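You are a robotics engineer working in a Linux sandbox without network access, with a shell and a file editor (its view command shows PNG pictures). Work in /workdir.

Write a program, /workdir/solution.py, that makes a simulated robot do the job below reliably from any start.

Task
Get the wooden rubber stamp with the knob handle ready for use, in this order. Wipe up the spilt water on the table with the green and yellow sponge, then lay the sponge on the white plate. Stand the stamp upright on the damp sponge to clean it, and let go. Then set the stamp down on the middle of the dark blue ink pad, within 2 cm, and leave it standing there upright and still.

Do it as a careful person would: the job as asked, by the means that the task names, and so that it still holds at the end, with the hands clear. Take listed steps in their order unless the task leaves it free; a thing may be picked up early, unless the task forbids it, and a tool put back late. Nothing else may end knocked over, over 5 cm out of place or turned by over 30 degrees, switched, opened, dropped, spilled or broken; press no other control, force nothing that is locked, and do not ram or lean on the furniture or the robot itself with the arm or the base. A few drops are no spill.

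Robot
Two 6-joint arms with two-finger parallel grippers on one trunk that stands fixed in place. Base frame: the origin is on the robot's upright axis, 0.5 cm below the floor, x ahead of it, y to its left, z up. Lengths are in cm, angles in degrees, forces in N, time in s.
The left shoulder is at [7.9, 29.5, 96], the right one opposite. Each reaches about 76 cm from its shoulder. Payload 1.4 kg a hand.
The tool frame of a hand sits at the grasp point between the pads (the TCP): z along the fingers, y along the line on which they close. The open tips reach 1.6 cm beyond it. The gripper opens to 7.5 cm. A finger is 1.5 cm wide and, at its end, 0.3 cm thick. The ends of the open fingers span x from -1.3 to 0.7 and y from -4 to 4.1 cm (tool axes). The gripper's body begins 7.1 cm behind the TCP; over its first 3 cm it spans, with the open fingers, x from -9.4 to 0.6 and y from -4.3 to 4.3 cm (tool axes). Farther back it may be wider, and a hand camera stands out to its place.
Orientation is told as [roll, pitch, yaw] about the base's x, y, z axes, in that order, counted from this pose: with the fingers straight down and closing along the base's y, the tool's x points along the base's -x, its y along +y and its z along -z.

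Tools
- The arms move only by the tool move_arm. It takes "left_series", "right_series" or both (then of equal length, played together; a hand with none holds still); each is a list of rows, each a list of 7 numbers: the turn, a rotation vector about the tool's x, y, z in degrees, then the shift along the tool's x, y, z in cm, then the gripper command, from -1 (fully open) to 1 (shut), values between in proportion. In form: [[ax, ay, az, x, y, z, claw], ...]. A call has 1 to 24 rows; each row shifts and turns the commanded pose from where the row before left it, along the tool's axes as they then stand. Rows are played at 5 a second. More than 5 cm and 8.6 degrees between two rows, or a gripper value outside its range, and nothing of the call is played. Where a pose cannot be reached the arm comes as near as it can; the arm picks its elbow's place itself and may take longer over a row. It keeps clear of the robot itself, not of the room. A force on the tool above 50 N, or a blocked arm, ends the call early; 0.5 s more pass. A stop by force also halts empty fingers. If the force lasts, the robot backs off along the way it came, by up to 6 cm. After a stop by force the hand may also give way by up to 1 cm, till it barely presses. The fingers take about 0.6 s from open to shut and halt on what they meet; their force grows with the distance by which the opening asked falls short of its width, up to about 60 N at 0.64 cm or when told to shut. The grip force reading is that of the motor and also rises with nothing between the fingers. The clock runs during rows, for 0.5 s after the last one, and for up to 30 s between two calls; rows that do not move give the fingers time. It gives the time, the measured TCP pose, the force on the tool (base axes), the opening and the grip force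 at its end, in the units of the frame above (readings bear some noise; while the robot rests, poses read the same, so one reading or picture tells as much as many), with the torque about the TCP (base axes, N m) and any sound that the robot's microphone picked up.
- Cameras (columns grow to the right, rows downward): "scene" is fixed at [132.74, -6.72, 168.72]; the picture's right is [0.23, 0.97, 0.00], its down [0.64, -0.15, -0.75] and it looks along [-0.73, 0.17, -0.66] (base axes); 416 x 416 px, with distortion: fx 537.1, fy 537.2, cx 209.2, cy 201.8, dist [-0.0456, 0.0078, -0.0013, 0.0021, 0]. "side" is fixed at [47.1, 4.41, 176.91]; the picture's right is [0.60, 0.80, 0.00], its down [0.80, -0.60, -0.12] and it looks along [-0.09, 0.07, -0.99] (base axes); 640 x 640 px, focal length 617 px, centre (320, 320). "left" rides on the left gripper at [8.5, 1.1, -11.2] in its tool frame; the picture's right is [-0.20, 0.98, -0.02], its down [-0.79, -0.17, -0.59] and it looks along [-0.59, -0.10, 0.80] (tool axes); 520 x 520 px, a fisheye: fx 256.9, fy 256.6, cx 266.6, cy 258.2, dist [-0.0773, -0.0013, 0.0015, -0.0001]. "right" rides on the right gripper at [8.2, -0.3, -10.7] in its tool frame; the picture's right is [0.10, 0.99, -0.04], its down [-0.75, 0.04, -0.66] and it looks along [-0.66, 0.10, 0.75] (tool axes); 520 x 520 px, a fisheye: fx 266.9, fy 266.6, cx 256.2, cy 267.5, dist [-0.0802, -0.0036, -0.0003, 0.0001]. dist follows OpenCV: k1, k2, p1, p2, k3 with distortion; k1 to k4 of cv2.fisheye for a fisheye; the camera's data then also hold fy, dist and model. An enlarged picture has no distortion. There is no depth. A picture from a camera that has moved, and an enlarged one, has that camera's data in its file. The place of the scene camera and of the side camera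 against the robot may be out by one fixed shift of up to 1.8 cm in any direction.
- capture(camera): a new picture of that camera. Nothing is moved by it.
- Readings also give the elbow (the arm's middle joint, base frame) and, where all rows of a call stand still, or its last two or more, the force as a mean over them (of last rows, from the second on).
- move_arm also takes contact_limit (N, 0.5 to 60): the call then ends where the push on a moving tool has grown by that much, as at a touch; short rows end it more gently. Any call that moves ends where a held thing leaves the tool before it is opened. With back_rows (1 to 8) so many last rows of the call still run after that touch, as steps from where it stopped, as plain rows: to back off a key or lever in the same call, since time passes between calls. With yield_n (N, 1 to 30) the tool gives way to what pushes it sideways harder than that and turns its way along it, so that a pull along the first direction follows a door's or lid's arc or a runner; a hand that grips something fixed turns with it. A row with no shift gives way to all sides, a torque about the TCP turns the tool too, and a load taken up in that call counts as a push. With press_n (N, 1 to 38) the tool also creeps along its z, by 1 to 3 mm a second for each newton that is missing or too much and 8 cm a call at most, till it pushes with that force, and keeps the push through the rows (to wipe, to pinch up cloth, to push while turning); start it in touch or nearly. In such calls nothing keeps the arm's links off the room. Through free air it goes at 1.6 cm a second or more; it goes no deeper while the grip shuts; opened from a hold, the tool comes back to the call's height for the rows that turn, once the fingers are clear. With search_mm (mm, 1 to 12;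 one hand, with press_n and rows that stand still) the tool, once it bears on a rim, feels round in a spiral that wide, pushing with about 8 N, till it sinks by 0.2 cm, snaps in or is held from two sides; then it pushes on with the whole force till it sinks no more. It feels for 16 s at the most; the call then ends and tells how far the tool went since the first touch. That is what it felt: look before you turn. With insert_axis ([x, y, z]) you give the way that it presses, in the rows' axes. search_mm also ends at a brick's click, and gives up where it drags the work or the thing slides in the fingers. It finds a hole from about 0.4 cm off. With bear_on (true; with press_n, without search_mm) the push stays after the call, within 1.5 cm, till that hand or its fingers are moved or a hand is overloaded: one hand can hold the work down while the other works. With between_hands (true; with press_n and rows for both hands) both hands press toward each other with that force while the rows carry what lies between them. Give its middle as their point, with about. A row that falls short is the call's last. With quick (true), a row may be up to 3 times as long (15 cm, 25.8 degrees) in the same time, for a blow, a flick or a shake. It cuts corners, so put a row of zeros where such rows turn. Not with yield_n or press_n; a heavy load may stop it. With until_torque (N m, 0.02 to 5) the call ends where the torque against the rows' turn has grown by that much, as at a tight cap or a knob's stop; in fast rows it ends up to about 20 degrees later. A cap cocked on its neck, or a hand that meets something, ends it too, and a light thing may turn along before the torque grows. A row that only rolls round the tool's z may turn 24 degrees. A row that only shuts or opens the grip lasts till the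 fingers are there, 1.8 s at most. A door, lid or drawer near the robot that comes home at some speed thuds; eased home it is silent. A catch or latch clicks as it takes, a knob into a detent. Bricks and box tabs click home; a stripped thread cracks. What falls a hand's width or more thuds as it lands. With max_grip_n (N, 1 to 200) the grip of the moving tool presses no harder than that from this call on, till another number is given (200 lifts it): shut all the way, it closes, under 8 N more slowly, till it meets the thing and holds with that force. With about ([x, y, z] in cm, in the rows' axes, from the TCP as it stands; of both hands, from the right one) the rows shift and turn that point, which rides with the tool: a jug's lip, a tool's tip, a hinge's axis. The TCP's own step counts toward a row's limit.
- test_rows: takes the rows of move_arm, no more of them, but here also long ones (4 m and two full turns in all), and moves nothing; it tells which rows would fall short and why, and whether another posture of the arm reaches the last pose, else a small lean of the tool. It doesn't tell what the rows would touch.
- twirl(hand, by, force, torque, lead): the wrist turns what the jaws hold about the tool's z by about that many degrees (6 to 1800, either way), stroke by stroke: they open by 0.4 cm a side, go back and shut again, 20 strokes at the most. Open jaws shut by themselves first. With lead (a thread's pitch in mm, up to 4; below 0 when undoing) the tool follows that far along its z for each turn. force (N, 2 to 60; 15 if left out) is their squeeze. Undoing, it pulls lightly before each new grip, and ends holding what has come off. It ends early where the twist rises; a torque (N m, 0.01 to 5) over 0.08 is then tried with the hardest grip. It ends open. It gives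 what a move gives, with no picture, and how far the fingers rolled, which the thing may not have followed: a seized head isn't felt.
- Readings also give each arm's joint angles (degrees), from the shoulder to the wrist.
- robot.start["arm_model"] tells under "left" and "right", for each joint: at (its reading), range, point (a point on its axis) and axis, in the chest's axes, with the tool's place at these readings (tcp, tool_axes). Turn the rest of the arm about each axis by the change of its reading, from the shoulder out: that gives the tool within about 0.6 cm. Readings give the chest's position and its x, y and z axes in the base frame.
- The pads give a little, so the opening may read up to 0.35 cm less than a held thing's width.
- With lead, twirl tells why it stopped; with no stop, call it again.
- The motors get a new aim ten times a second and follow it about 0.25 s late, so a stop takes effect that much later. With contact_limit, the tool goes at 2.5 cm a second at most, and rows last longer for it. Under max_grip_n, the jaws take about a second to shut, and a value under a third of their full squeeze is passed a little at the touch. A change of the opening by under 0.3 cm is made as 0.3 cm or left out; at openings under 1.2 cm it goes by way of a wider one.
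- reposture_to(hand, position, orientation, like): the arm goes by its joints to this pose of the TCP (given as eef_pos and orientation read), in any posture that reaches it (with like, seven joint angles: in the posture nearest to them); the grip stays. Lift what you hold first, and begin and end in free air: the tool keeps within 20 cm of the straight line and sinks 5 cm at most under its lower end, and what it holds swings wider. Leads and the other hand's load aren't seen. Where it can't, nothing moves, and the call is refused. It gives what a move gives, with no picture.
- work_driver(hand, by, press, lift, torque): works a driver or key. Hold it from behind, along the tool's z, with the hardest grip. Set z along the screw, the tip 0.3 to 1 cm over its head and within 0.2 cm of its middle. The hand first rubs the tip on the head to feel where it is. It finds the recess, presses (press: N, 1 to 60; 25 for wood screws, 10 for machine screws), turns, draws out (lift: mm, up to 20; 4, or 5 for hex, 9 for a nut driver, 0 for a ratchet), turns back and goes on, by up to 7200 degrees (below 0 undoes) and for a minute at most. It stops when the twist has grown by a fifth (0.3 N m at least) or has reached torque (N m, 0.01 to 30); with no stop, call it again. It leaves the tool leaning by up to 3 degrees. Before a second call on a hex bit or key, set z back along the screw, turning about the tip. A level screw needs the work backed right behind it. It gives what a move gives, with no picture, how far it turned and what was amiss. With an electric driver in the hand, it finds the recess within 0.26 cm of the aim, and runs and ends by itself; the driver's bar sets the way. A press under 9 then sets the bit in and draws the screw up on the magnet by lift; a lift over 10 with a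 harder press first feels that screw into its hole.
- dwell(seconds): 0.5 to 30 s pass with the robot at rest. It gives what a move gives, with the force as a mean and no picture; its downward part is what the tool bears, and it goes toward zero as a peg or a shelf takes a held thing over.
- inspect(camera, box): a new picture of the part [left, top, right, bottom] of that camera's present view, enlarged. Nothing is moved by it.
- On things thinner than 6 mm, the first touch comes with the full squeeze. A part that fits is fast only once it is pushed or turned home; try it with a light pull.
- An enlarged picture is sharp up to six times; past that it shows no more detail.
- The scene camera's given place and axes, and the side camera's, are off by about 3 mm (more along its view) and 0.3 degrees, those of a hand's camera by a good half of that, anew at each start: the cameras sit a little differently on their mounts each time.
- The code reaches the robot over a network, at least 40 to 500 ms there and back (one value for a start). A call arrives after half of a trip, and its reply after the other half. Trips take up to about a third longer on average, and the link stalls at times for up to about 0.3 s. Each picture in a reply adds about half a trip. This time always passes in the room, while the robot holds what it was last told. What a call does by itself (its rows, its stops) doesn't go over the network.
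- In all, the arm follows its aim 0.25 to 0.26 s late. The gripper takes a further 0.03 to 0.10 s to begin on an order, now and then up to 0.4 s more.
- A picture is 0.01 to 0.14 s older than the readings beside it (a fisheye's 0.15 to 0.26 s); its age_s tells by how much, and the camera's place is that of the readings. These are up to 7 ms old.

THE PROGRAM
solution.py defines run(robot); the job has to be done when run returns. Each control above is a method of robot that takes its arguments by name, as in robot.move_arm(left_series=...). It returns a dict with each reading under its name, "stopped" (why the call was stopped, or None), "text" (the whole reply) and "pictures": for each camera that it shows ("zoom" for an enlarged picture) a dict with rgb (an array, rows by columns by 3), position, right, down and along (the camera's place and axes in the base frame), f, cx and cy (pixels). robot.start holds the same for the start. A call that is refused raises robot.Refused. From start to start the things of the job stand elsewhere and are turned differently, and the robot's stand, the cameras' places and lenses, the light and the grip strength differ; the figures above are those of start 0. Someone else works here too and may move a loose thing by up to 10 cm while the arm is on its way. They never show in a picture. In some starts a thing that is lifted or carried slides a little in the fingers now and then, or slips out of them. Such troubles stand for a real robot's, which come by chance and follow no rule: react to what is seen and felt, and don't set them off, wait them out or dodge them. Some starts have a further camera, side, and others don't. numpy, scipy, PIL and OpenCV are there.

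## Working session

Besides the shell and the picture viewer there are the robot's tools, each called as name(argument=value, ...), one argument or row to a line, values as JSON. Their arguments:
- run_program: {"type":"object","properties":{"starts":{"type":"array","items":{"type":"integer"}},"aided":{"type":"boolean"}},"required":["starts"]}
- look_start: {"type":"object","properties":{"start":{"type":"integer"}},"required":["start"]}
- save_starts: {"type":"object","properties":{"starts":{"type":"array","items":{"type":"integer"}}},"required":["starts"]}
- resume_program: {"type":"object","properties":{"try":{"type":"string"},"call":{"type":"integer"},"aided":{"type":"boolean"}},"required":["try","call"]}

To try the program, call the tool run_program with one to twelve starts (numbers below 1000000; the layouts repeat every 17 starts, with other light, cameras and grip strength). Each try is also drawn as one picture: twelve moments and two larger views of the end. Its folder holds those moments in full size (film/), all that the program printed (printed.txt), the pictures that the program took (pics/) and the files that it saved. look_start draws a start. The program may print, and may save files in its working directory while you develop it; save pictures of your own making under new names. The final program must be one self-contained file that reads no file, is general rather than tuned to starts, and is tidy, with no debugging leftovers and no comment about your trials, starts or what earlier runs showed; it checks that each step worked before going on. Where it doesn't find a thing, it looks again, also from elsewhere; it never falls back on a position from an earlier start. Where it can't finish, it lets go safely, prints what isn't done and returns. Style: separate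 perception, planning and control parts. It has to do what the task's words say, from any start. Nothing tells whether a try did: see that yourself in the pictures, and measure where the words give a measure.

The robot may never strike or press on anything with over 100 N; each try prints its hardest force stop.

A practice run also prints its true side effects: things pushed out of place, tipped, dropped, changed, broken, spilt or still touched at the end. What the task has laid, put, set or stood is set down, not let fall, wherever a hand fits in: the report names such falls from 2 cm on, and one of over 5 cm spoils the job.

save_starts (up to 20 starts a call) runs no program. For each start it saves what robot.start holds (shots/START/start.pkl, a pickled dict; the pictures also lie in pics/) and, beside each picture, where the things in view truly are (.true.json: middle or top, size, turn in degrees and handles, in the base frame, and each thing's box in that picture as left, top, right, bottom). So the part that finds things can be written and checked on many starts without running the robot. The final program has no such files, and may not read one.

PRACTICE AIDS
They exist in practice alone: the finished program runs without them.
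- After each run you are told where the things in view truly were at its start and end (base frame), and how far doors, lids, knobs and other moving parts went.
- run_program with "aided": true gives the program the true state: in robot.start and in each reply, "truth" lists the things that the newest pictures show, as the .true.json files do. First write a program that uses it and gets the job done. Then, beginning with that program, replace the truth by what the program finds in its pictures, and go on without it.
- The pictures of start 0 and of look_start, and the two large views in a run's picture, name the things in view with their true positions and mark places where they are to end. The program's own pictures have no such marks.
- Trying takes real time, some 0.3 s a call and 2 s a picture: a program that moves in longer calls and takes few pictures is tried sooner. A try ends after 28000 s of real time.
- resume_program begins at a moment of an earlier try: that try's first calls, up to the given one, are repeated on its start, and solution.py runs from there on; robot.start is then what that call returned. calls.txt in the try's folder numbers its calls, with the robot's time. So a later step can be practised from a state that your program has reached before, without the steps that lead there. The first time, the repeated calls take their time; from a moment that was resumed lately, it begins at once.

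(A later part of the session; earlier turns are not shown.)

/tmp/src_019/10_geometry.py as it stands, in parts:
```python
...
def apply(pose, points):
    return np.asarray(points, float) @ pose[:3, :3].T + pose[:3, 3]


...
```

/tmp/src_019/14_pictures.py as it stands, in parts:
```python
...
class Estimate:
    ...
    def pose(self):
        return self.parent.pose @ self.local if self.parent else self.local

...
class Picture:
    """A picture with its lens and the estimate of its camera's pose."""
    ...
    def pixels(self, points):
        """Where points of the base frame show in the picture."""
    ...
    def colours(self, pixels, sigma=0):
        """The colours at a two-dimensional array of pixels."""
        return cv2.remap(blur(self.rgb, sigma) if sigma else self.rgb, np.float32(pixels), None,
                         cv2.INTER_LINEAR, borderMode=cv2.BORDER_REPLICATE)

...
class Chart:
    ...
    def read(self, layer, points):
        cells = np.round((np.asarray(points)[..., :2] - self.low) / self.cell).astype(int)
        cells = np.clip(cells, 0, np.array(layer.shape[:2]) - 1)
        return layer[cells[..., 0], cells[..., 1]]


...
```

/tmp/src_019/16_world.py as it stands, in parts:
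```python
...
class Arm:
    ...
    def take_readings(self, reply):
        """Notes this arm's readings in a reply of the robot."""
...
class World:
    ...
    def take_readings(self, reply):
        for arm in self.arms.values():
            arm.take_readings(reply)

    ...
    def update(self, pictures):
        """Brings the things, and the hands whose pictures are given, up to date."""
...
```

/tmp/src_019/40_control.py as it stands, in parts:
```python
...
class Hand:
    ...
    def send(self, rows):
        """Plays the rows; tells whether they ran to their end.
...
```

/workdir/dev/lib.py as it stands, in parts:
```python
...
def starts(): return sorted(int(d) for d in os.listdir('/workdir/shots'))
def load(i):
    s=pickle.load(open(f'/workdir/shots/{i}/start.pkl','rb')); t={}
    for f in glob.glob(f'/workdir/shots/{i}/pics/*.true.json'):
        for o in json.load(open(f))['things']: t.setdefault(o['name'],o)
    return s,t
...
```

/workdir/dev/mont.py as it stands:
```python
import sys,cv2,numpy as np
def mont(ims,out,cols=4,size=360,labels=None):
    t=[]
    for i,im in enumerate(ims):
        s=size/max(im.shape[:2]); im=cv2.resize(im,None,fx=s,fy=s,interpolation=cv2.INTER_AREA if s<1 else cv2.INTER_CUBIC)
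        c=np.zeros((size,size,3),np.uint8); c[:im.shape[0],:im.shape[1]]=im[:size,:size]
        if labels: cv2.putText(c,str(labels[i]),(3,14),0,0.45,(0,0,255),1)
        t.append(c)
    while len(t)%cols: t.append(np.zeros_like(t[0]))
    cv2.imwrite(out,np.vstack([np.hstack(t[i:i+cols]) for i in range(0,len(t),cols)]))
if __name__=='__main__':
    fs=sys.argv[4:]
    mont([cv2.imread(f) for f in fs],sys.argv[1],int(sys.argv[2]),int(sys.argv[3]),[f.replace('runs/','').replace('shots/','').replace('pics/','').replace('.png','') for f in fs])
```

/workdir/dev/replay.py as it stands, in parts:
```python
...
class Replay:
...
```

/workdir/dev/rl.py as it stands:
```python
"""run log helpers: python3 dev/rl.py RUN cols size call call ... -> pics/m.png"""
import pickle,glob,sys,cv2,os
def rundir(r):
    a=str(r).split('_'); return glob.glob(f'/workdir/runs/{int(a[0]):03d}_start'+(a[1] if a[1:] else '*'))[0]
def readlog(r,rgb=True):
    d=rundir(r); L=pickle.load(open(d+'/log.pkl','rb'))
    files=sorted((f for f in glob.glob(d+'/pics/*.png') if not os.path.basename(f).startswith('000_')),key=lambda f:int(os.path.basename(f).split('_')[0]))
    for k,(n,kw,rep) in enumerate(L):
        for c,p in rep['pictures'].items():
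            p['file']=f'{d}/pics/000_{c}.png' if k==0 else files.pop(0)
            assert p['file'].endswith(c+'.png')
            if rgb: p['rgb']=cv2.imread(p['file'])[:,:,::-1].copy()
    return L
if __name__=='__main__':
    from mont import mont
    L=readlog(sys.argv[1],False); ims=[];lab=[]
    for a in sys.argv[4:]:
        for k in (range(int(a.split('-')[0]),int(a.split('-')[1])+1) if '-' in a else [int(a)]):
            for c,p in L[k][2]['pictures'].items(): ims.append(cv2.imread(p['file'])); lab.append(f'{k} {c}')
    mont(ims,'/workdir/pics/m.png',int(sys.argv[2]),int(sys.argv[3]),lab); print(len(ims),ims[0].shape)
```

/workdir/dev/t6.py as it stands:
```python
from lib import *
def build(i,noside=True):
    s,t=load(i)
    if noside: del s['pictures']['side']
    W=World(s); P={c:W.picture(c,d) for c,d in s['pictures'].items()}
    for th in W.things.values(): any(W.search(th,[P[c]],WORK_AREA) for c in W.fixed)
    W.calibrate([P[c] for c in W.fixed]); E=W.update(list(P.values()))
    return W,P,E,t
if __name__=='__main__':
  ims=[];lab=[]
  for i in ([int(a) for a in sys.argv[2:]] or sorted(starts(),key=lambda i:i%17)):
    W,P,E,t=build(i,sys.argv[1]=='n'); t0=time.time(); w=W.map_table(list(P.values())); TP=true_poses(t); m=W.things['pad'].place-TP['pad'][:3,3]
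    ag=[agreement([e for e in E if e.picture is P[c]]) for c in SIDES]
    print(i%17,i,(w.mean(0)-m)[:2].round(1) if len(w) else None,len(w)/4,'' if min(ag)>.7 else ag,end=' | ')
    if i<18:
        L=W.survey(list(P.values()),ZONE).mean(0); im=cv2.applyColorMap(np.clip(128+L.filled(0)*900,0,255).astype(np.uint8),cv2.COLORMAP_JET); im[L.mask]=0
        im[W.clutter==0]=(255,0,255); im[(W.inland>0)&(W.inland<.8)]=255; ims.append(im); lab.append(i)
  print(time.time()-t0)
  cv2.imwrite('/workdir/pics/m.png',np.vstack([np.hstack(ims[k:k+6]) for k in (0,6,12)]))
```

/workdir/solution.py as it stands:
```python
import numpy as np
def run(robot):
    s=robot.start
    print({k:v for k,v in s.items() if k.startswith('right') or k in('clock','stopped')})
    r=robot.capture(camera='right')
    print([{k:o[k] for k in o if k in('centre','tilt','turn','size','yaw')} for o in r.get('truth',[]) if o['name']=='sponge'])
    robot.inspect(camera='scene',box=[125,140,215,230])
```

```bash
cd /workdir && cp /tmp/solution_019.py solution.py && ls runs/022_start421/pics && python -c "
from PIL import Image
import glob
M=Image.new('RGB',(1560,940))
for i,r in enumerate(['023','022','020']):
    a=sorted(glob.glob(f'runs/{r}_start421/pics/*right.png'))[-1]; z=sorted(glob.glob(f'runs/{r}_start421/pics/*zoom.png'))[-1]
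    M.paste(Image.open(a).convert('RGB').crop((115,60,375,270)).resize((520,420),Image.LANCZOS),(i*520,0)); M.paste(Image.open(z).convert('RGB').resize((520,520)),(i*520,420))
M.save('/tmp/m421.png')"; cat dev/replay.py; cat dev/sim.py
```

```text
040_right.json
040_right.png
041_zoom.json
041_zoom.png
"""Replays a run's log through the run's own solution.py (or current src with --new), calling hook(job,pictures,callno) after each look."""
import sys,numpy as np,cv2,glob
from rl import *
from mont import mont
class Done(Exception): pass
class Replay:
    class Refused(Exception): pass
    def __init__(s,L,upto=None): s.L=L; s.k=0; s.start=L[0][2]; s.upto=upto or len(L)-1
    def __getattr__(s,name):
        def call(**kw):
            if s.k>=s.upto: raise Done
            s.k+=1; n,k,rep=s.L[s.k]
            if n!=name or k.get('camera')!=kw.get('camera') or set(k)!=set(kw): print('DIVERGED at',s.k,n,name); raise Done
            return rep
        return call
def replay(r,hook,upto=None,new=False):
    src=''.join(open(f).read() for f in sorted(glob.glob('/workdir/src/*.py'))) if new else open(rundir(r)+'/solution.py').read().split('# ---- DEBUG TAIL')[0]
    G={}; exec(compile(src,'sol','exec'),G); R=Replay(readlog(r),upto); look=G['Job'].look
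    def spy(self,*a,**k):
        out=look(self,*a,**k); hook(G,self,out,R.k); return out
    G['Job'].look=spy
    try: G['run'](R)
    except Done: pass
"""python3 sim.py MODE SEED [starts]; MODE plain|move|slip"""
from t6 import *
import os, lib, io, contextlib, traceback
class Fake:
    class Refused(Exception): pass
    def __init__(s,start,mode,rng): s.start=start; s.mode=mode; s.rng=rng; s.ev=[]; s.calls=0; s.rows=0; s.minroom=9; s.top=0
    def attach(s,job):
        s.job=job; W=s.W=job.world; s.aim={h:a.read_pose for h,a in W.arms.items()}; s.open={h:7.5 for h in SIDES}; s.T={n:t.pose for n,t in W.things.items()}; s.held={h:None for h in SIDES}
        s.travels=0; s.when=s.rng.integers(1,8); s.slipcount=s.rng.integers(10,200)
    def dwell(s,seconds): return s.last
    def test_rows(s,**kw): return {'text':''}
    def true(s,h):
        a=s.W.arms[h]; q,sp=a.kinematics.solve(s.aim[h][None],0); return a.pose_at(q[0]),q[0],sp[0]
    def move_arm(s,**kw):
        (k,rows),=kw.items(); h=k.split('_')[0]; assert 0<len(rows)<=24; s.calls+=1; W=s.W; stopped=None
        hand=[x for x in s.job.hands if x.arm.side==h][0]
        for r in rows:
            assert np.linalg.norm(r[:3])<8.6 and np.linalg.norm(r[3:6])<5 and -1<=r[6]<=1,r
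            s.rows+=1; s.aim[h]=s.aim[h]@frame(r[3:6],turn(r[:3])); P,q,sp=s.true(h); w=(1-r[6])*3.75
            sp=hand.planner.spare(P[None])[0]; s.minspare=min(getattr(s,'minspare',99),sp)
            if sp<-1.5: s.ev.append(f'LIMIT{sp:.0f}')
            if not s.held[h]:
                for n,wd,pt in (('sponge',6.4,1.6),('stamp',3,6)):
                    if w<wd<=s.open[h] and np.linalg.norm(apply(s.T[n],UP*pt)-P[:3,3])<2: s.held[h]=(n,inverse(P)@s.T[n],wd); s.ev.append(f'{h[0]}+{n[:3]}{180-tilt_of(P):.0f}')
            s.open[h]=w; s.block=0
            if s.held[h]:
                n,L,wd=s.held[h]; t=W.things[n]; T=P@L; low=apply(T,t.points)[:,2].min(); g=W.ground(n,apply(T,t.middle)); s.block=max(g-low,0); s.T[n]=shifted(T,s.block*UP); s.top=max(s.top,low-g)
                if n=='stamp': s.open[h]=max(w,2.8)
                s.slipcount-=1
                if w>wd:
                    s.held[h]=None; s.ev.append(f'-{180-tilt_of(P):.0f}@{g-W.table:.1f}'+(f'FALL{low-g:.1f}' if low-g>.5 else ''))
                elif s.mode=='slip' and s.slipcount<0 and low-g>1.5 and g==W.table and hand.planner.room(apply(T,t.middle)*[1,1,0]+UP*g,t)>5:
                    s.slipcount=1e9; s.held[h]=None; ax=turn([0,0,s.rng.uniform(0,360)])@turn(STANCES[n][s.rng.integers(len(STANCES[n]))]); s.open[h]=w
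                    s.T[n]=frame([*(apply(T,t.middle)-ax@t.middle)[:2],g-(t.points@ax[2]).min()],ax); s.ev.append(f'slip{tilt_of(s.T[n]):.0f}{s.T[n][:2,3].round()}'); stopped='left the tool'; break
            rm=hand.planner.room(apply(P,hand_skin(hand.arm,s.open[h]))[lib_body(hand,s.open[h])]).min(); s.minroom=min(s.minroom,rm)
            if rm<0.8 and os.environ.get('V'):
                pts=apply(P,hand_skin(hand.arm,s.open[h])); r_=hand.planner.room(pts); f=sys._getframe(); st=[]
                while f: st.append(f.f_code.co_name); f=f.f_back
                print(h,st[5:8],round(rm,1),P[:3,3],pts[r_.argmin()],hand_skin(hand.arm,s.open[h])[r_.argmin()],[n for n,t in W.things.items() if hand.planner.room(pts,t).min()>r_.min()])
        rep={'stopped':stopped,'text':''}
        for x in SIDES:
            A=shifted(s.aim[x],s.block*UP*(x==h)); q=W.arms[x].kinematics.solve(A[None],0)[0][0]
            rep.update({x+'_eef_pos':A[:3,3],x+'_orientation':Rotation.from_matrix(A[:3,:3]@FINGERS_DOWN).as_euler('xyz',degrees=True),x+'_joint angles':np.insert(q,2,0),x+'_opening':s.open[x],x+'_finger_force':5.0*bool(s.held[x])})
        s.last=rep; return rep
    def disturb(s,name):
        W=s.W; t=W.things[name]; p=s.job.planners[0]; rad=np.linalg.norm(t.points[:,:2],axis=1).max()
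        if t.lowest>W.table+.3 or (name=='plate' and W.things['sponge'].rests_on(t.top,4)): return
        for _ in range(200):
            d=turn([0,0,s.rng.uniform(0,360)])@[s.rng.uniform(6,10),0,0]; c=t.place+d
            if p.room(c,t)>rad+1 and ZONE.read(W.clutter,c)>rad and np.linalg.norm(s.job.puddle-c,axis=1).min()>rad: s.T[name]=shifted(s.T[name],d); s.ev.append(f'move {name}{c[:2].round()}'); return
def lib_body(hand,o): return hand_skin(hand.arm,o)[:,2]<-3
def one(i,mode,seed):
    W,P,E,t=build(i,False); water=W.map_table(list(P.values())); R=Fake(load(i)[0],mode,np.random.default_rng(seed*1000+i))
    class J(lib.__dict__.setdefault('Job0',lib.Job)):
        def __init__(s,robot):
            W0=lib.World; lib.World=lambda st:W; super().__init__(robot); lib.World=W0; R.attach(s)
        def take_bearings(s): return True
        def survey(s):
            s.clear(); s.puddle=s.water=water
            if mode=='move':
                for n in W.things: R.disturb(n); s.look([])
            return True
        def table_is_dry(s): return True
        def look(s,hands,*p):
            for n,t in W.things.items():
                if t.parent: t.reset(inverse(t.parent.pose)@R.T[n],parent=t.parent)
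                else: W.stand(t,R.T[n])
                t.sure=True
            return [1]
    lib.Job=J; t0=time.time(); out=io.StringIO()
    with contextlib.redirect_stdout(out): lib.run(R)
    o=out.getvalue().replace('Trying again: ','').strip().split('\n'); o[-1]='ok' if o[-1].startswith('Done') else o[-1].split('Not done')[0].upper()
    print(i,' '.join(dict.fromkeys(R.ev) if len(R.ev)>20 else R.ev),f'| room {R.minroom:.1f} spare {R.minspare:.0f} top {R.top:.0f} calls {R.calls} cpu {time.time()-t0:.0f} |','; '.join(dict.fromkeys(o)),flush=True)
if __name__=='__main__':
    for i in ([int(a) for a in sys.argv[3:]] or range(17)): one(i,sys.argv[1],int(sys.argv[2]))
```

View /tmp/m421.png

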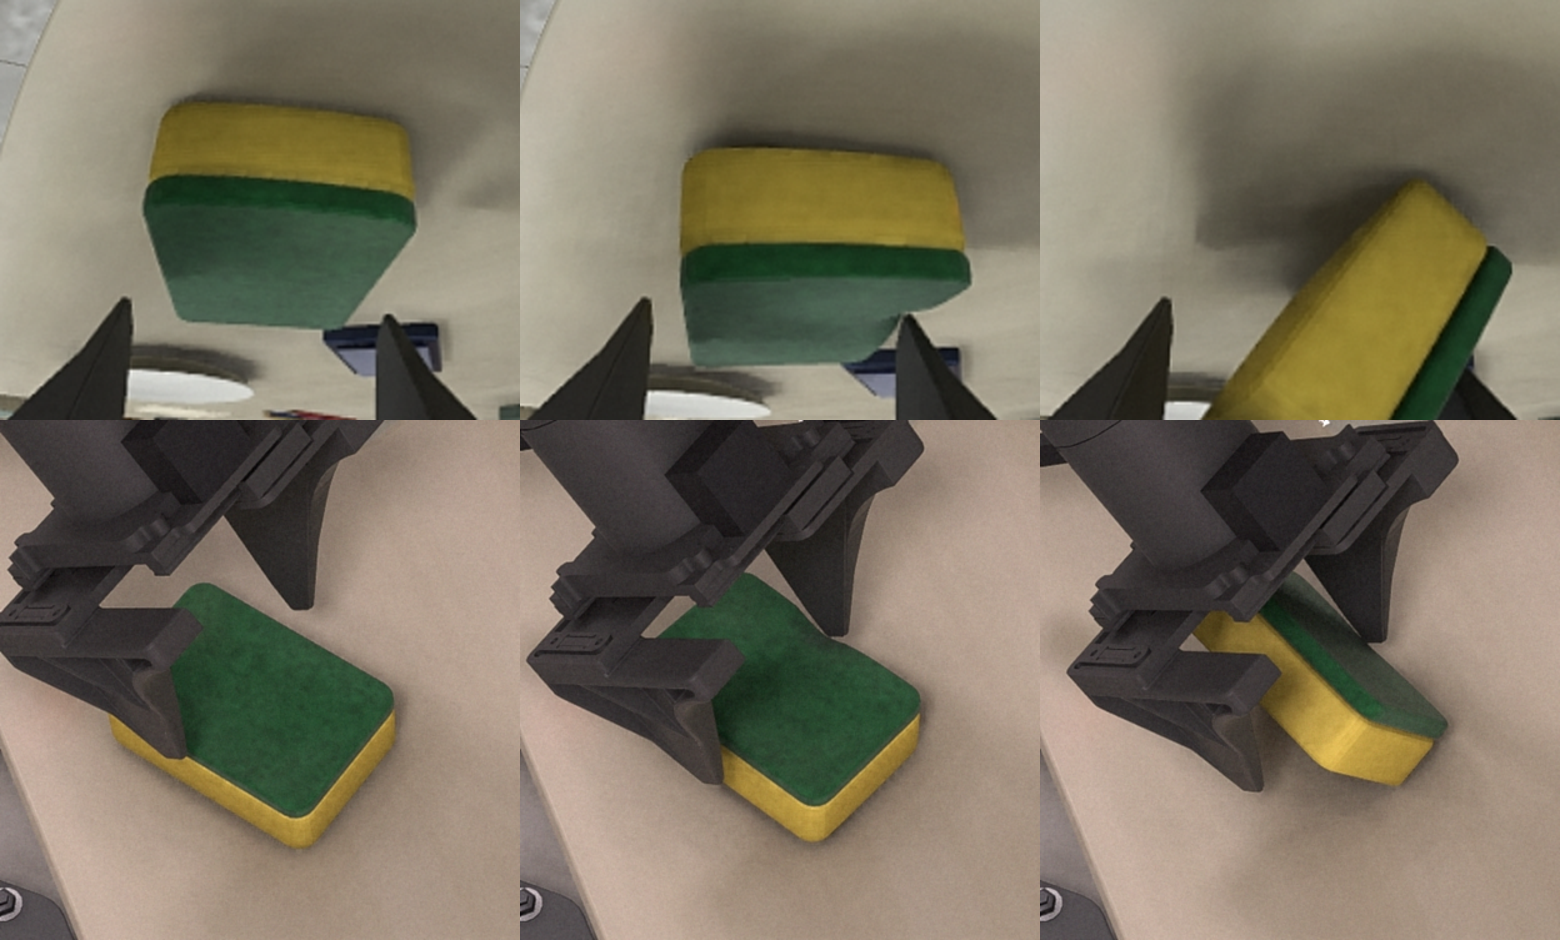

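```bash
cd /workdir/dev && cat lib.py | head -30; sed -n '/^class Edges/,$p' ../src/14_pictures.py; cat > t33.py <<'EOF'
from lib import *
import pickle,glob,json
np.set_printoptions(precision=2,suppress=True,linewidth=200)
def strips(arm,data):
    p=Picture(data,arm.camera); p.wood=np.array([150.,140,120])
    ys=np.arange(-1.2,1.21,0.02); zs=np.arange(-3,2.2,0.02)
    out=[]
    for s in (-1,1):
        pts=np.array([[[-0.9,s*arm.opening/2+y,z] for y in ys] for z in zs[::-1]])
        out.append(p.colours(p.pixels(apply(arm.hand.pose,pts))))
    for o in out: o[::4,60]=(255,0,0); o[30,::4]=(255,0,0)
    return np.hstack(out)
ims=[]
for i in range(6):
    st=pickle.load(open(f'/workdir/shots/{i}/start.pkl','rb'))
    ims.append(np.vstack([strips(Arm(s,st),st['pictures'][s]) for s in SIDES]))
cv2.imwrite('/tmp/f.png',np.uint8(np.hstack(ims))[...,::-1])
EOF
python t33.py
```

```text
import pickle, json, glob, os, sys, time
for _f in sorted(glob.glob('/workdir/src/*.py')): exec(compile(open(_f).read(),_f,'exec'))
from mont import mont
np.set_printoptions(precision=2,suppress=True,linewidth=170)
NAMES={'sponge':'sponge','plate':'side plate','pad':'ink pad','stamp':'rubber stamp'}
def starts(): return sorted(int(d) for d in os.listdir('/workdir/shots'))
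def load(i):
    s=pickle.load(open(f'/workdir/shots/{i}/start.pkl','rb')); t={}
    for f in glob.glob(f'/workdir/shots/{i}/pics/*.true.json'):
        for o in json.load(open(f))['things']: t.setdefault(o['name'],o)
    return s,t
def true_poses(t):
    z=t['ink pad']['foot_top_z'][0]; out={}
    for n,k in NAMES.items():
        o=t[k]
        if n=='sponge':
            c=np.array(o['corners'])[:,:2]; a=c[1]-c[0]+c[2]-c[3]; b=c[2]-c[1]+c[3]-c[0]; d=a if np.linalg.norm(a)>np.linalg.norm(b) else b; yaw=np.degrees(np.arctan2(d[1],d[0]))
        else: yaw=o['yaw']
        out[n]=level([*o['centre'][:2],z],yaw)
    return out
def rpose(r,h): return frame(r[h+'_eef_pos'],Rotation.from_euler('xyz',r[h+'_orientation'],degrees=True).as_matrix()@np.diag([-1.,1,-1]))
def overlay(pic,edges,S=2,extra=()):
    im=cv2.resize(pic.rgb[:,:,::-1].astype(np.uint8),None,fx=S,fy=S,interpolation=cv2.INTER_CUBIC)
    def dots(P,col):
        for u in pic.pixels(P): cv2.circle(im,tuple(int(round((v+.5)*S*16-8)) for v in np.clip(u,-5000,5000)),14,col,-1,cv2.LINE_AA,4)
    for e in edges:
        if e.picture is not pic: continue
        T=e.thing.pose
        for part in e.thing.parts: dots(apply(T,part.outline(apply(inverse(T),pic.eye)/e.thing.scale,0.3 if e.thing.name=='stamp' else 0.6)[0]*e.thing.scale),(255,0,255))
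        if len(e.points):
class Edges:
    """The pieces of a thing's outline found in one picture.

    screens are (solid, pose, margin) that may hide it; reach is the search range in cm.
    """

    def __init__(self, picture, thing, screens, reach):
        self.picture, self.thing = picture, thing
        pose, eye = thing.pose, picture.eye
        self.density = picture.density(pose[:3, 3])
        own_eye = apply(inverse(pose), eye) / thing.scale
        points, normals = [np.zeros((0, 3))], [np.zeros((0, 3))]
        self.expected = 0
        for part in thing.parts:
            marks, ways = part.outline(own_eye, 0.3 if thing.name == "stamp" else 0.6)
            places = apply(pose, marks * thing.scale)
            shown = picture.covers(picture.pixels(places))
            for other in thing.parts:
                if other is not part and part.colour != "green":
                    shown &= ~other.hides(own_eye, 2 * marks - own_eye, 0.15)
            # The dark knob shows no edge against the dark robot behind it, either.
            behind = places + 30 * (part.colour == "dark") * unit(places - eye)
            for solid, where, margin in screens:
                back = inverse(where)
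                shown &= ~solid.hides(apply(back, eye), apply(back, behind), margin)
            self.expected += shown.sum()
            if shown.any():
                middle = apply(pose, part.points.mean(0) * thing.scale)
                found, planes = self._search(places[shown], ways[shown] @ pose[:3, :3].T,
                                             middle, part.colour, reach)
                points.append(marks[shown][found])
                normals.append(planes[found])
        self.points, self.normals = np.vstack(points), np.vstack(normals)
        self.noise = np.hypot(0.03, 0.35 / self.density)

    def _search(self, places, ways, middle, colour, reach):
        """Looks across the outline for the edge; gives the planes through it and the eye."""
        picture = self.picture
        pixels = picture.pixels(places)
        along = unit(picture.pixels(places + 0.05 * ways) - pixels)
        out = along[:, ::-1] * [1, -1]
        out *= np.sign(np.sum(out * (pixels - picture.pixels(middle)), 1))[:, None]
        step = max(0.6, self.density / 30)
        count = int(max(reach * self.density, 2.5) / step) + 4
        offsets = np.arange(-count, count + 1) * step
        line = pixels[:, None] + out[:, None] * offsets[:, None]
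        colours = np.mean([picture.colours(line + k * step * along[:, None])
                           for k in (-1.5, 0, 1.5)], 0)
        tones = picture.tones(colours)
        strength = tones @ COLOURS[colour][1]
        rise = strength[:, 2:-6] - strength[:, 6:-2]
        nearness = 1 - 0.4 * abs(offsets[4:-4]) / offsets[-5]
        inside = has_colour(colour, tones)
        best = np.argmax(rise * nearness * inside[:, :-8] * np.where(inside[:, 8:], 0.3, 1), 1)
        rows = np.arange(len(best))
        window = colours[rows[:, None], best[:, None] + np.arange(9)]
        contrast = window[:, 0] - window[:, -1]
        share = (np.einsum("nkc,nc->nk", window - window[:, -1:], contrast)
                 / (np.sum(contrast ** 2, 1)[:, None] + 1))
        edge = pixels + out * (offsets[best] + (share.clip(0, 1).sum(1) - 0.5) * step)[:, None]
        found = ((strength[rows, best] - strength[rows, best + 8] > 0.2)
                 & inside[rows, best] & picture.covers(edge)
                 & (best > 0) & (best < rise.shape[1] - 1))
        return found, unit(np.cross(picture.rays(edge), picture.rays(edge + along)))

    def misses(self):
        """How far, in cm, the model's outline lies from each edge."""
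        view = inverse(self.picture.camera.pose) @ self.thing.pose
        return np.sum(apply(view, self.points * self.thing.scale) * self.normals, 1)

    def matched(self):
        return int(np.sum(abs(self.misses()) < 0.06 + 2 * self.noise))


def agreement(edges):
    """The share of the outline in view that lies on edges in the pictures."""
    return sum(e.matched() for e in edges) / (sum(e.expected for e in edges) + 8)


def confirmed(edges):
    return bool(agreement(edges) > 0.45 and sum(e.matched() for e in edges) >= 25)


def adjust(edges, nodes, slack):
    """Moves the nodes so that the outlines fit the edges: a robust Gauss-Newton step."""
    edges = [e for e in edges if len(e.points) > 3]
    if not edges or not nodes:
        return
    misses = [e.misses() for e in edges]
    slopes = []
    for node in nodes:
        moves = [node in e.thing.chain() + e.picture.camera.chain() for e in edges]
        for step in 1e-3 * np.eye(len(node.drift)):
            node.nudge(step)
            slopes.append(np.concatenate([1e3 * (e.misses() - old) if moved else 0 * old
                                          for e, old, moved in zip(edges, misses, moves)]))
            node.nudge(-step)
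    slopes, misses = np.array(slopes), np.concatenate(misses)
    noise = np.concatenate([np.full(len(e.points), e.noise) for e in edges])
    drift = np.concatenate([node.drift for node in nodes])
    step = np.zeros(len(drift))
    for width in (slack, slack / 2, slack / 4, slack / 8):
        outlying = (misses + step @ slopes) / (1.5 * noise + width)
        weighted = slopes / ((2 * noise) ** 2 * (1 + outlying ** 2))
        variance = np.linalg.inv(weighted @ slopes.T + np.eye(len(step)))
        step = -variance @ (weighted @ misses + drift)
    first = 0
    for node in nodes:
        own = slice(first, first + len(node.drift))
        node.nudge(step[own])
        node.variance, first = variance[own, own], own.stop
```

View /tmp/f.png

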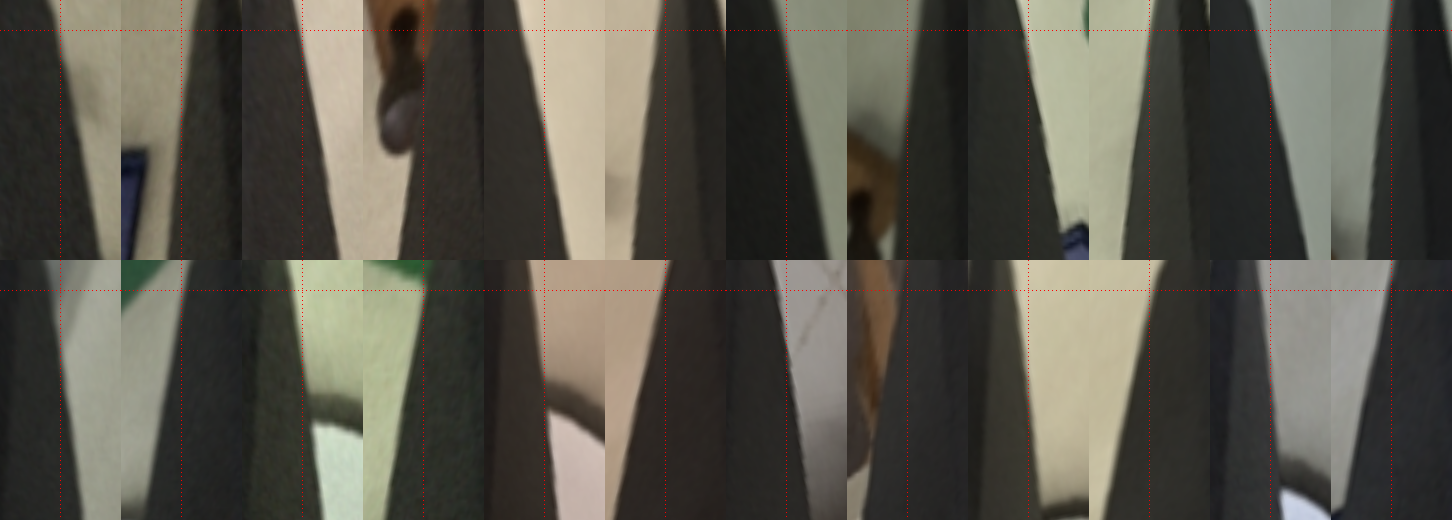

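```bash
cd /workdir/dev && cat > t33.py <<'EOF'
from lib import *
def measure(arm,data,pose=None):
    p=Picture(data,arm.camera)
    ys=np.arange(-0.8,0.81,0.04); out=[]
    for s in (-1,1):
        edge=np.linspace((-1.4,s*arm.opening/2,1.1),(-4.5,s*arm.opening/2,-2),12)
        pts=edge[:,None]+s*ys[:,None]*[0,1,0]
        c=p.colours(p.pixels(apply(arm.hand.pose,pts))).mean(-1)
        d=c[:,:-4]-c[:,4:]; o=ys[2:-2][d.argmax(1)]; out.append(s*o)
    return np.array(out)
R=[]
for i in starts():
    st,_=load(i)
    for s in SIDES:
        o=measure(Arm(s,st),st['pictures'][s]); R.append(o)
R=np.array(R); mid=R.mean(1); half=(R[:,1]-R[:,0])/2
print('half by place',np.median(half,0),'\nspread',np.percentile(abs(half-np.median(half,0)),68,axis=0))
m=np.median(mid,1); print('mid mean',m[::2].mean(),m[1::2].mean(),'sd',m.std(),'max',np.sort(abs(m))[-8:]); print('within',np.percentile(abs(mid-m[:,None]),[50,90,99]))
from rl import rundir
st,_=load(0)
d=json.load(open(rundir('23')+'/pics/'+sorted(f for f in os.listdir(rundir('23')+'/pics') if f.endswith('right.json'))[-1]))
d['rgb']=cv2.imread(sorted(glob.glob(rundir('23')+'/pics/*right.png'))[-1])[...,::-1]
st.update({'right_eef_pos': [37.1, 2.57, 82.3], 'right_orientation': [4.8, -40.0, -16.0]}); st['pictures']['right']=d; print({k:v for k,v in d.items() if k!='rgb'})
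o=measure(Arm('right',st),d); print(o,np.median(o.mean(0)))
EOF
python t33.py
```

```text
half by place [0.1  0.1  0.1  0.12 0.14 0.16 0.18 0.22 0.24 0.26 0.28 0.32] 
spread [0.06 0.06 0.08 0.06 0.06 0.08 0.06 0.06 0.06 0.06 0.06 0.06]
mid mean -0.08316666666666675 -0.08916666666666676 sd 0.11766607648577215 max [0.29 0.29 0.3  0.3  0.32 0.34 0.36 0.37]
within [0.01 0.06 0.43]
{'position': [24.0, 4.52, 85.79], 'right': [0.0961, 0.9949, 0.0286], 'down': [0.1442, -0.0424, 0.9886], 'along': [0.9848, -0.0909, -0.1476], 'f': 250.9, 'cx': 264.2, 'cy': 259.6, 'fy': 250.6, 'dist': [-0.0529, 0.0041, -0.0039, -0.0006], 'model': 'fisheye', 'age_s': 0.197}
[[-0.44 -0.52 -0.52 -0.48 -0.52 -0.28 -0.56  0.08 -0.12 -0.64 -0.68 -0.68]
 [-0.28 -0.24 -0.24 -0.24 -0.2  -0.4  -0.44 -0.4  -0.4  -0.08 -0.04  0.  ]] -0.3600000000000003
```

```bash
cd /workdir/dev && cat > t34.py <<'EOF'
from lib import *
from rl import *
def measure(arm,data):
    p=Picture(data,arm.camera)
    ys=np.arange(-0.8,0.81,0.02); out=[]
    for s in (-1,1):
        edge=np.linspace((-1.2,s*arm.opening/2,1.1),(-3.6,s*arm.opening/2,-2),12)
        pts=edge[:,None]+s*ys[:,None]*[0,1,0]
        c=p.colours(p.pixels(apply(arm.hand.pose,pts)),1).mean(-1)
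        d=c[:,:-2]-c[:,2:]; out.append(s*(arm.opening/2+ys[1:-1][d.argmax(1)]))
    a,b=out; e=arm.camera.local[1,3]
    return e+((a+b)/2-e)*arm.opening/(b-a),(b-a)-arm.opening,(a+b)/2
R=[];E=[]
for i in starts():
    st,_=load(i)
    for s in SIDES:
        a=Arm(s,st); R.append(measure(a,st['pictures'][s])); E.append(a.camera.local[:3,3])
R=np.array(R);E=np.array(E); m=np.median(R[:,0],1)
print('cam',E.mean(0),E.std(0),'by place',np.median(R[:,0],0),np.median(R[:,1],0),'mean',m.mean(),m.std(),np.polyfit(E[:,1],m,1))
print(np.sort(m))
for d in sorted(glob.glob('/workdir/runs/018_*')):
    L=readlog('18_'+d.split('start')[1],False); st=L[0][2]; arms={s:Arm(s,st) for s in SIDES}; res={s:[] for s in SIDES}
    for n,kw,rep in L:
        if n in('move_arm','dwell'):
            for a in arms.values(): a.take_readings(rep)
        if n=='capture' and kw['camera'] in SIDES:
            s=kw['camera']; D=dict(rep['pictures'][s]); D['rgb']=cv2.imread(D['file'])[...,::-1]; o=measure(arms[s],D); res[s].append(f'{arms[s].opening:.0f}:{100*np.median(o[0 if arms[s].opening>7 else 2]):.0f}')
    for s in SIDES: print(d[-3:],s[0],*res[s][:22])
EOF
python t34.py
```

```text
cam [  8.09  -0.08 -10.99] [0.33 0.89 0.2 ] by place [-0.09 -0.08 -0.09 -0.08 -0.08 -0.08 -0.08 -0.1  -0.09 -0.1  -0.08 -0.08] [0.14 0.1  0.1  0.09 0.1  0.1  0.12 0.12 0.15 0.18 0.2  0.24] mean -0.0838965404740652 0.12128532265119914 [ 0.05 -0.08]
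[-0.38 -0.37 -0.37 -0.35 -0.32 -0.3  -0.3  -0.28 -0.26 -0.25 -0.24 -0.24 -0.24 -0.24 -0.22 -0.22 -0.21 -0.2  -0.2  -0.19 -0.19 -0.19 -0.19 -0.18 -0.18 -0.18 -0.17 -0.17
 -0.16 -0.16 -0.16 -0.15 -0.15 -0.15 -0.15 -0.15 -0.15 -0.14 -0.14 -0.14 -0.14 -0.14 -0.13 -0.12 -0.12 -0.12 -0.12 -0.11 -0.11 -0.11 -0.11 -0.11 -0.11 -0.11 -0.11 -0.1
 -0.1  -0.1  -0.1  -0.1  -0.09 -0.08 -0.08 -0.08 -0.08 -0.07 -0.07 -0.06 -0.06 -0.06 -0.05 -0.05 -0.05 -0.05 -0.05 -0.05 -0.05 -0.04 -0.03 -0.03 -0.03 -0.02 -0.02 -0.02
 -0.02 -0.01 -0.01  0.01  0.01  0.01  0.01  0.02  0.02  0.02  0.03  0.03  0.03  0.03  0.03  0.03  0.04  0.04  0.04  0.05  0.06  0.06  0.07  0.08  0.08  0.08  0.09  0.09
  0.09  0.11  0.12  0.13  0.13  0.13  0.18  0.19]
227 l 8:3 8:4 8:3 8:3 5:3 5:5 5:2 5:-10 5:-7 5:-6 7:5 7:5 7:5 7:5 7:5 7:5
227 r 8:-24 8:-24 8:-24 8:-24 8:-24 8:-24 5:-23 5:-20 5:-18 8:-24 8:-24 8:-24 3:-22 3:-19 3:-20 7:-26 7:-25 7:-25 3:-21 8:-23 8:-23 8:-5
307 l 8:-16 8:-18 8:-18 8:-17 8:-18 8:-17 8:-20 8:-17 3:-20 3:-14 3:-5 8:-18 8:-18
307 r 8:-6 8:-6 8:-7 8:-6 5:-6 5:-8 5:-8 5:-8 5:-8 5:-8 8:-6 8:-6 8:-7 3:-7 3:-6 3:-7 7:-6 7:-4 7:-7 3:-6 3:-6 3:-6
309 l 8:-12 8:-2 8:-2 8:-1 8:-1 8:-1 3:-2 3:-9 3:-3 7:-2 7:-23 7:-19 3:-4 3:-3 3:-4 7:-1 7:-2
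309 r 8:-14 8:-14 8:-16 8:-16 5:-14 5:-12 5:-13 5:-14 5:-12 5:-15 8:-14 8:-14 8:-14 8:-14
310 l 7:-12 7:-7 7:-7 7:-7 5:-20 5:-10 5:-11 5:-19 5:-20 5:-24 7:-7 7:-7 7:-8 7:-7 3:-11 3:-11 3:-9 7:-9 7:-9 7:-9 7:-9
310 r 7:5 7:6 7:6 7:6 7:5 7:6 5:6 5:7 5:7 7:5 7:5 7:5 7:5 3:7 3:2 3:4 7:5 7:5 7:5 3:7 3:7 3:7
311 l 8:5 8:5 8:5 8:6 8:5 8:5 3:4 3:12 3:1 8:5 8:-9 8:-4 3:10 3:2 3:4 8:5 8:5
311 r 8:-33 8:-33 8:-31 8:-33 5:-10 5:-32 5:-32 5:-32 5:-32 5:-32 8:-32 8:-32 8:-32 8:-32
312 l 8:-11 8:-10 8:-11 8:-11 5:-15 5:-2 5:-12 5:-31 5:-32 5:-42 7:-11 7:-11 7:-11 7:-5 7:-5
312 r 8:-8 8:-8 8:-9 8:-8 8:-7 8:-7 5:-11 5:-8 5:-2 8:-7 8:-7 8:-8 3:-7 3:-7 3:-7 8:-8 8:-7 8:-7 3:-6 3:-5 3:-1 8:-8
313 l 8:-16 8:-15 8:-14 8:-14 5:-12 5:-21 5:-5 5:-18 5:-27 5:-16 8:-14 8:-14 8:-14 8:-17 8:-15 3:-15 3:-17 3:-17 8:-16 8:-15
313 r 8:-20 8:-20 8:-20 8:-20 8:-20 8:-20 5:-17 5:-17 5:-18 7:-19 7:-19 7:-19 3:-17 3:-17 3:-17 7:-19 7:-19 7:-19
314 l 8:-16 8:-17 8:-18 8:-17 8:-17 8:-16 3:-21 3:-18 3:-17 8:-18 8:-15 8:-15
314 r 8:-18 8:-18 8:-20 8:-18 5:-16 5:-17 5:-15 5:-17 5:-17 5:-17 7:-17 7:-17 7:-18 7:-18 3:-17 3:-19 3:-16 8:-18 8:-18
317 l 7:-12 7:-12 7:-12 7:-12 5:-11 5:-15 5:-18 5:-40 5:-35 5:-30 7:-12 7:-12 7:-12 7:-10 7:-10
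317 r 7:-5 7:-3 7:-3 7:-3 7:-4 7:-4 5:0 5:1 5:1 7:-4 7:-3 7:-3 3:0 3:1 3:2 7:-3 7:-3 7:-4 3:6 3:-1 3:-3 7:-4
318 l 8:2 8:1 8:1 8:1 8:2 8:2 3:-1 3:-4 3:0 8:1 8:-1 8:-0 3:1 3:-1 3:1 8:1 8:1
318 r 8:-35 8:-35 8:-35 8:-35 5:-31 5:-2 5:-32 5:-33 5:-34 5:-34 7:-36 7:-36 7:-36 7:-36
320 l 8:0 8:-2 8:-1 8:-1 8:-1 8:-4 8:-2 3:1 3:-3 3:-1 8:-1 8:-1
320 r 8:-7 8:-7 8:-7 8:-7 5:-6 5:-5 5:-5 5:-7 5:-6 5:-5 8:-7 8:-6 8:-7 3:-6 3:3 3:-6 7:-7 7:-7 7:-7
321 l 8:-3 8:-2 8:-3 8:-3 5:-7 5:-5 5:-7 5:-7 5:-7 5:-7 7:-2 7:-2 7:-2 7:-2 7:-2 7:-2
321 r 8:-4 8:-4 8:-4 8:-4 8:-4 8:-5 5:13 5:5 5:15 8:-4 8:-3 8:45 3:-5 3:-4 3:-4 7:-6 7:-5 7:-6 3:-6 3:-5 3:-4 7:-5
```

```bash
cd /workdir/dev && cat > t35.py <<'EOF'
import sys,io,contextlib
from replay import *
for d in sorted(sum((glob.glob(f'/workdir/runs/{a}_*') for a in sys.argv[1:]),[])):
    r=d.split('/')[-1].replace('start',''); src=open(d+'/solution.py').read()
    G={}; exec(compile(src,'sol','exec'),G); L=readlog(r); R=Replay(L); out=[]; H=G['Hand']; send=H.send; upd=G['World'].update; cur=[]
    def lat(h):
        s=h.world.things['sponge']; P=h.pose
        return 100*(G['apply'](P,[-.3,0,1.4])-s.centre)@s.pose[:3,1]*np.sign(s.pose[:3,1]@P[:3,1])
    def spy(h,rows):
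        o=send(h,rows); f=sys._getframe(); st={}
        while f: st[f.f_code.co_name]=f; f=f.f_back
        if 'grip' in st: raise Done
        if 'take' in st: out.append(f"{st['take'].f_locals['distance']}:{lat(h):.0f}"); cur[:]=[h]
        return o
    def spu(W,p):
        upd(W,p)
        if cur: out.append(f'(L{lat(cur[0]):.0f})')
    H.send=spy; G['World'].update=spu
    with contextlib.redirect_stdout(io.StringIO()):
        try: G['_run'](G['_Spy'](R))
        except Done: pass
    print(r,f"w{6.5*cur[0].world.things['sponge'].scale:.2f}" if cur else '',*out,flush=True)
EOF
export OMP_NUM_THREADS=1; (timeout 550 python t35.py 018 > /tmp/a.txt &  timeout 550 python t35.py 017 > /tmp/b.txt; wait); cat /tmp/a.txt /tmp/b.txt
```

```text
018_227 w6.50 7:-17 (L21) 3.2:8 (L13) 2.8:5 2.8:-4 2.8:-2 1.2:3 1.2:3 0:-9 0:-3
018_307 w6.47 7:-31 (L-41) 3.2:38 (L48) 2.8:3 1.2:-0 0:-21
018_309 w6.49 7:-13 (L-6) 3.2:17 (L25) 2.8:19 2.8:-28 2.8:-11 1.2:35 1.2:20 0:-1
018_310 w6.49 7:13 (L76) 3.2:18 (L24) 2.8:0 2.8:1 2.8:-1 2.8:3 1.2:8 1.2:-1 0:-7
018_311 w6.47 7:-4 (L-34) 3.2:-5 (L-26) 2.8:-2 1.2:4 0:2
018_312 w6.48 7:-6 (L13) 3.2:11 (L11) 2.8:3 1.2:-4 0:-4
018_313 w6.47 7:-3 (L58) 3.2:23 (L30) 2.8:2 1.2:12 1.2:-1 0:-9 0:-15 0:-13 0:1 0:-6 0:-9
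018_314 w6.51 7:-7 (L-31) 3.2:-29 (L-41) 2.8:-10 1.2:7 0:-2 0:-3
018_317 w6.49 7:11 (L39) 3.2:25 (L26) 2.8:6 1.2:0 1.2:-6 0:-3 0:-3
018_318 w6.49 7:-24 (L-59) 3.2:-26 (L-33) 2.8:2 1.2:-5 0:8 0:-0 0:6
018_320 w6.50 7:-14 (L-38) 3.2:-22 (L-8) 2.8:0 2.8:10 1.2:7 0:3
018_321 w6.47 7:18 (L90) 3.2:23 (L33) 2.8:4 1.2:-12 1.2:-3 0:-4 0:-12
017_206 w6.50 7:23 (L-2) 3.2:-38 (L-27) 2.8:13 1.2:0 0:0
017_208 w6.46 7:3 (L49) 3.2:15 (L16) 2.8:1 1.2:-9 0:-8 0:-9
017_211 w6.49 7:13 (L65) 3.2:28 (L37) 2.8:13 1.2:-3 0:-1
017_214 w6.49 7:-35 (L-106) 3.2:-34 (L-34) 2.8:-1 1.2:11 0:24 0:3 0:4
017_217 w6.48 7:-37 (L-53) 3.2:30 (L36) 2.8:-14 1.2:5 0:9 0:-5
017_219 w6.45 7:9 (L85) 3.2:34 (L39) 2.8:14 1.2:1 0:-19 0:-9
017_221 w6.49 7:17 (L54) 3.2:11 (L11) 2.8:10 1.2:1 0:-6
017_227 w6.50 7:-17 (L18) 3.2:11 (L17) 2.8:4 1.2:-3 0:2 0:-4
017_230 w6.48 7:-1 (L29) 3.2:-29 (L-31) 2.8:11 1.2:22 1.2:23 1.2:-18 0:-20 0:21 0:-16 0:-20 0:8 0:3
017_237 w6.47 7:-14 (L-59) 3.2:-3 (L-4) 2.8:1 1.2:-1 0:2 0:-8 0:-2
017_245 w6.51 7:14 (L-53) 3.2:-23 (L-29) 2.8:-6 1.2:-0 0:9
017_253 w6.46 7:16 (L81) 3.2:21 (L28) 2.8:-7 1.2:-1 0:-24 0:2
```

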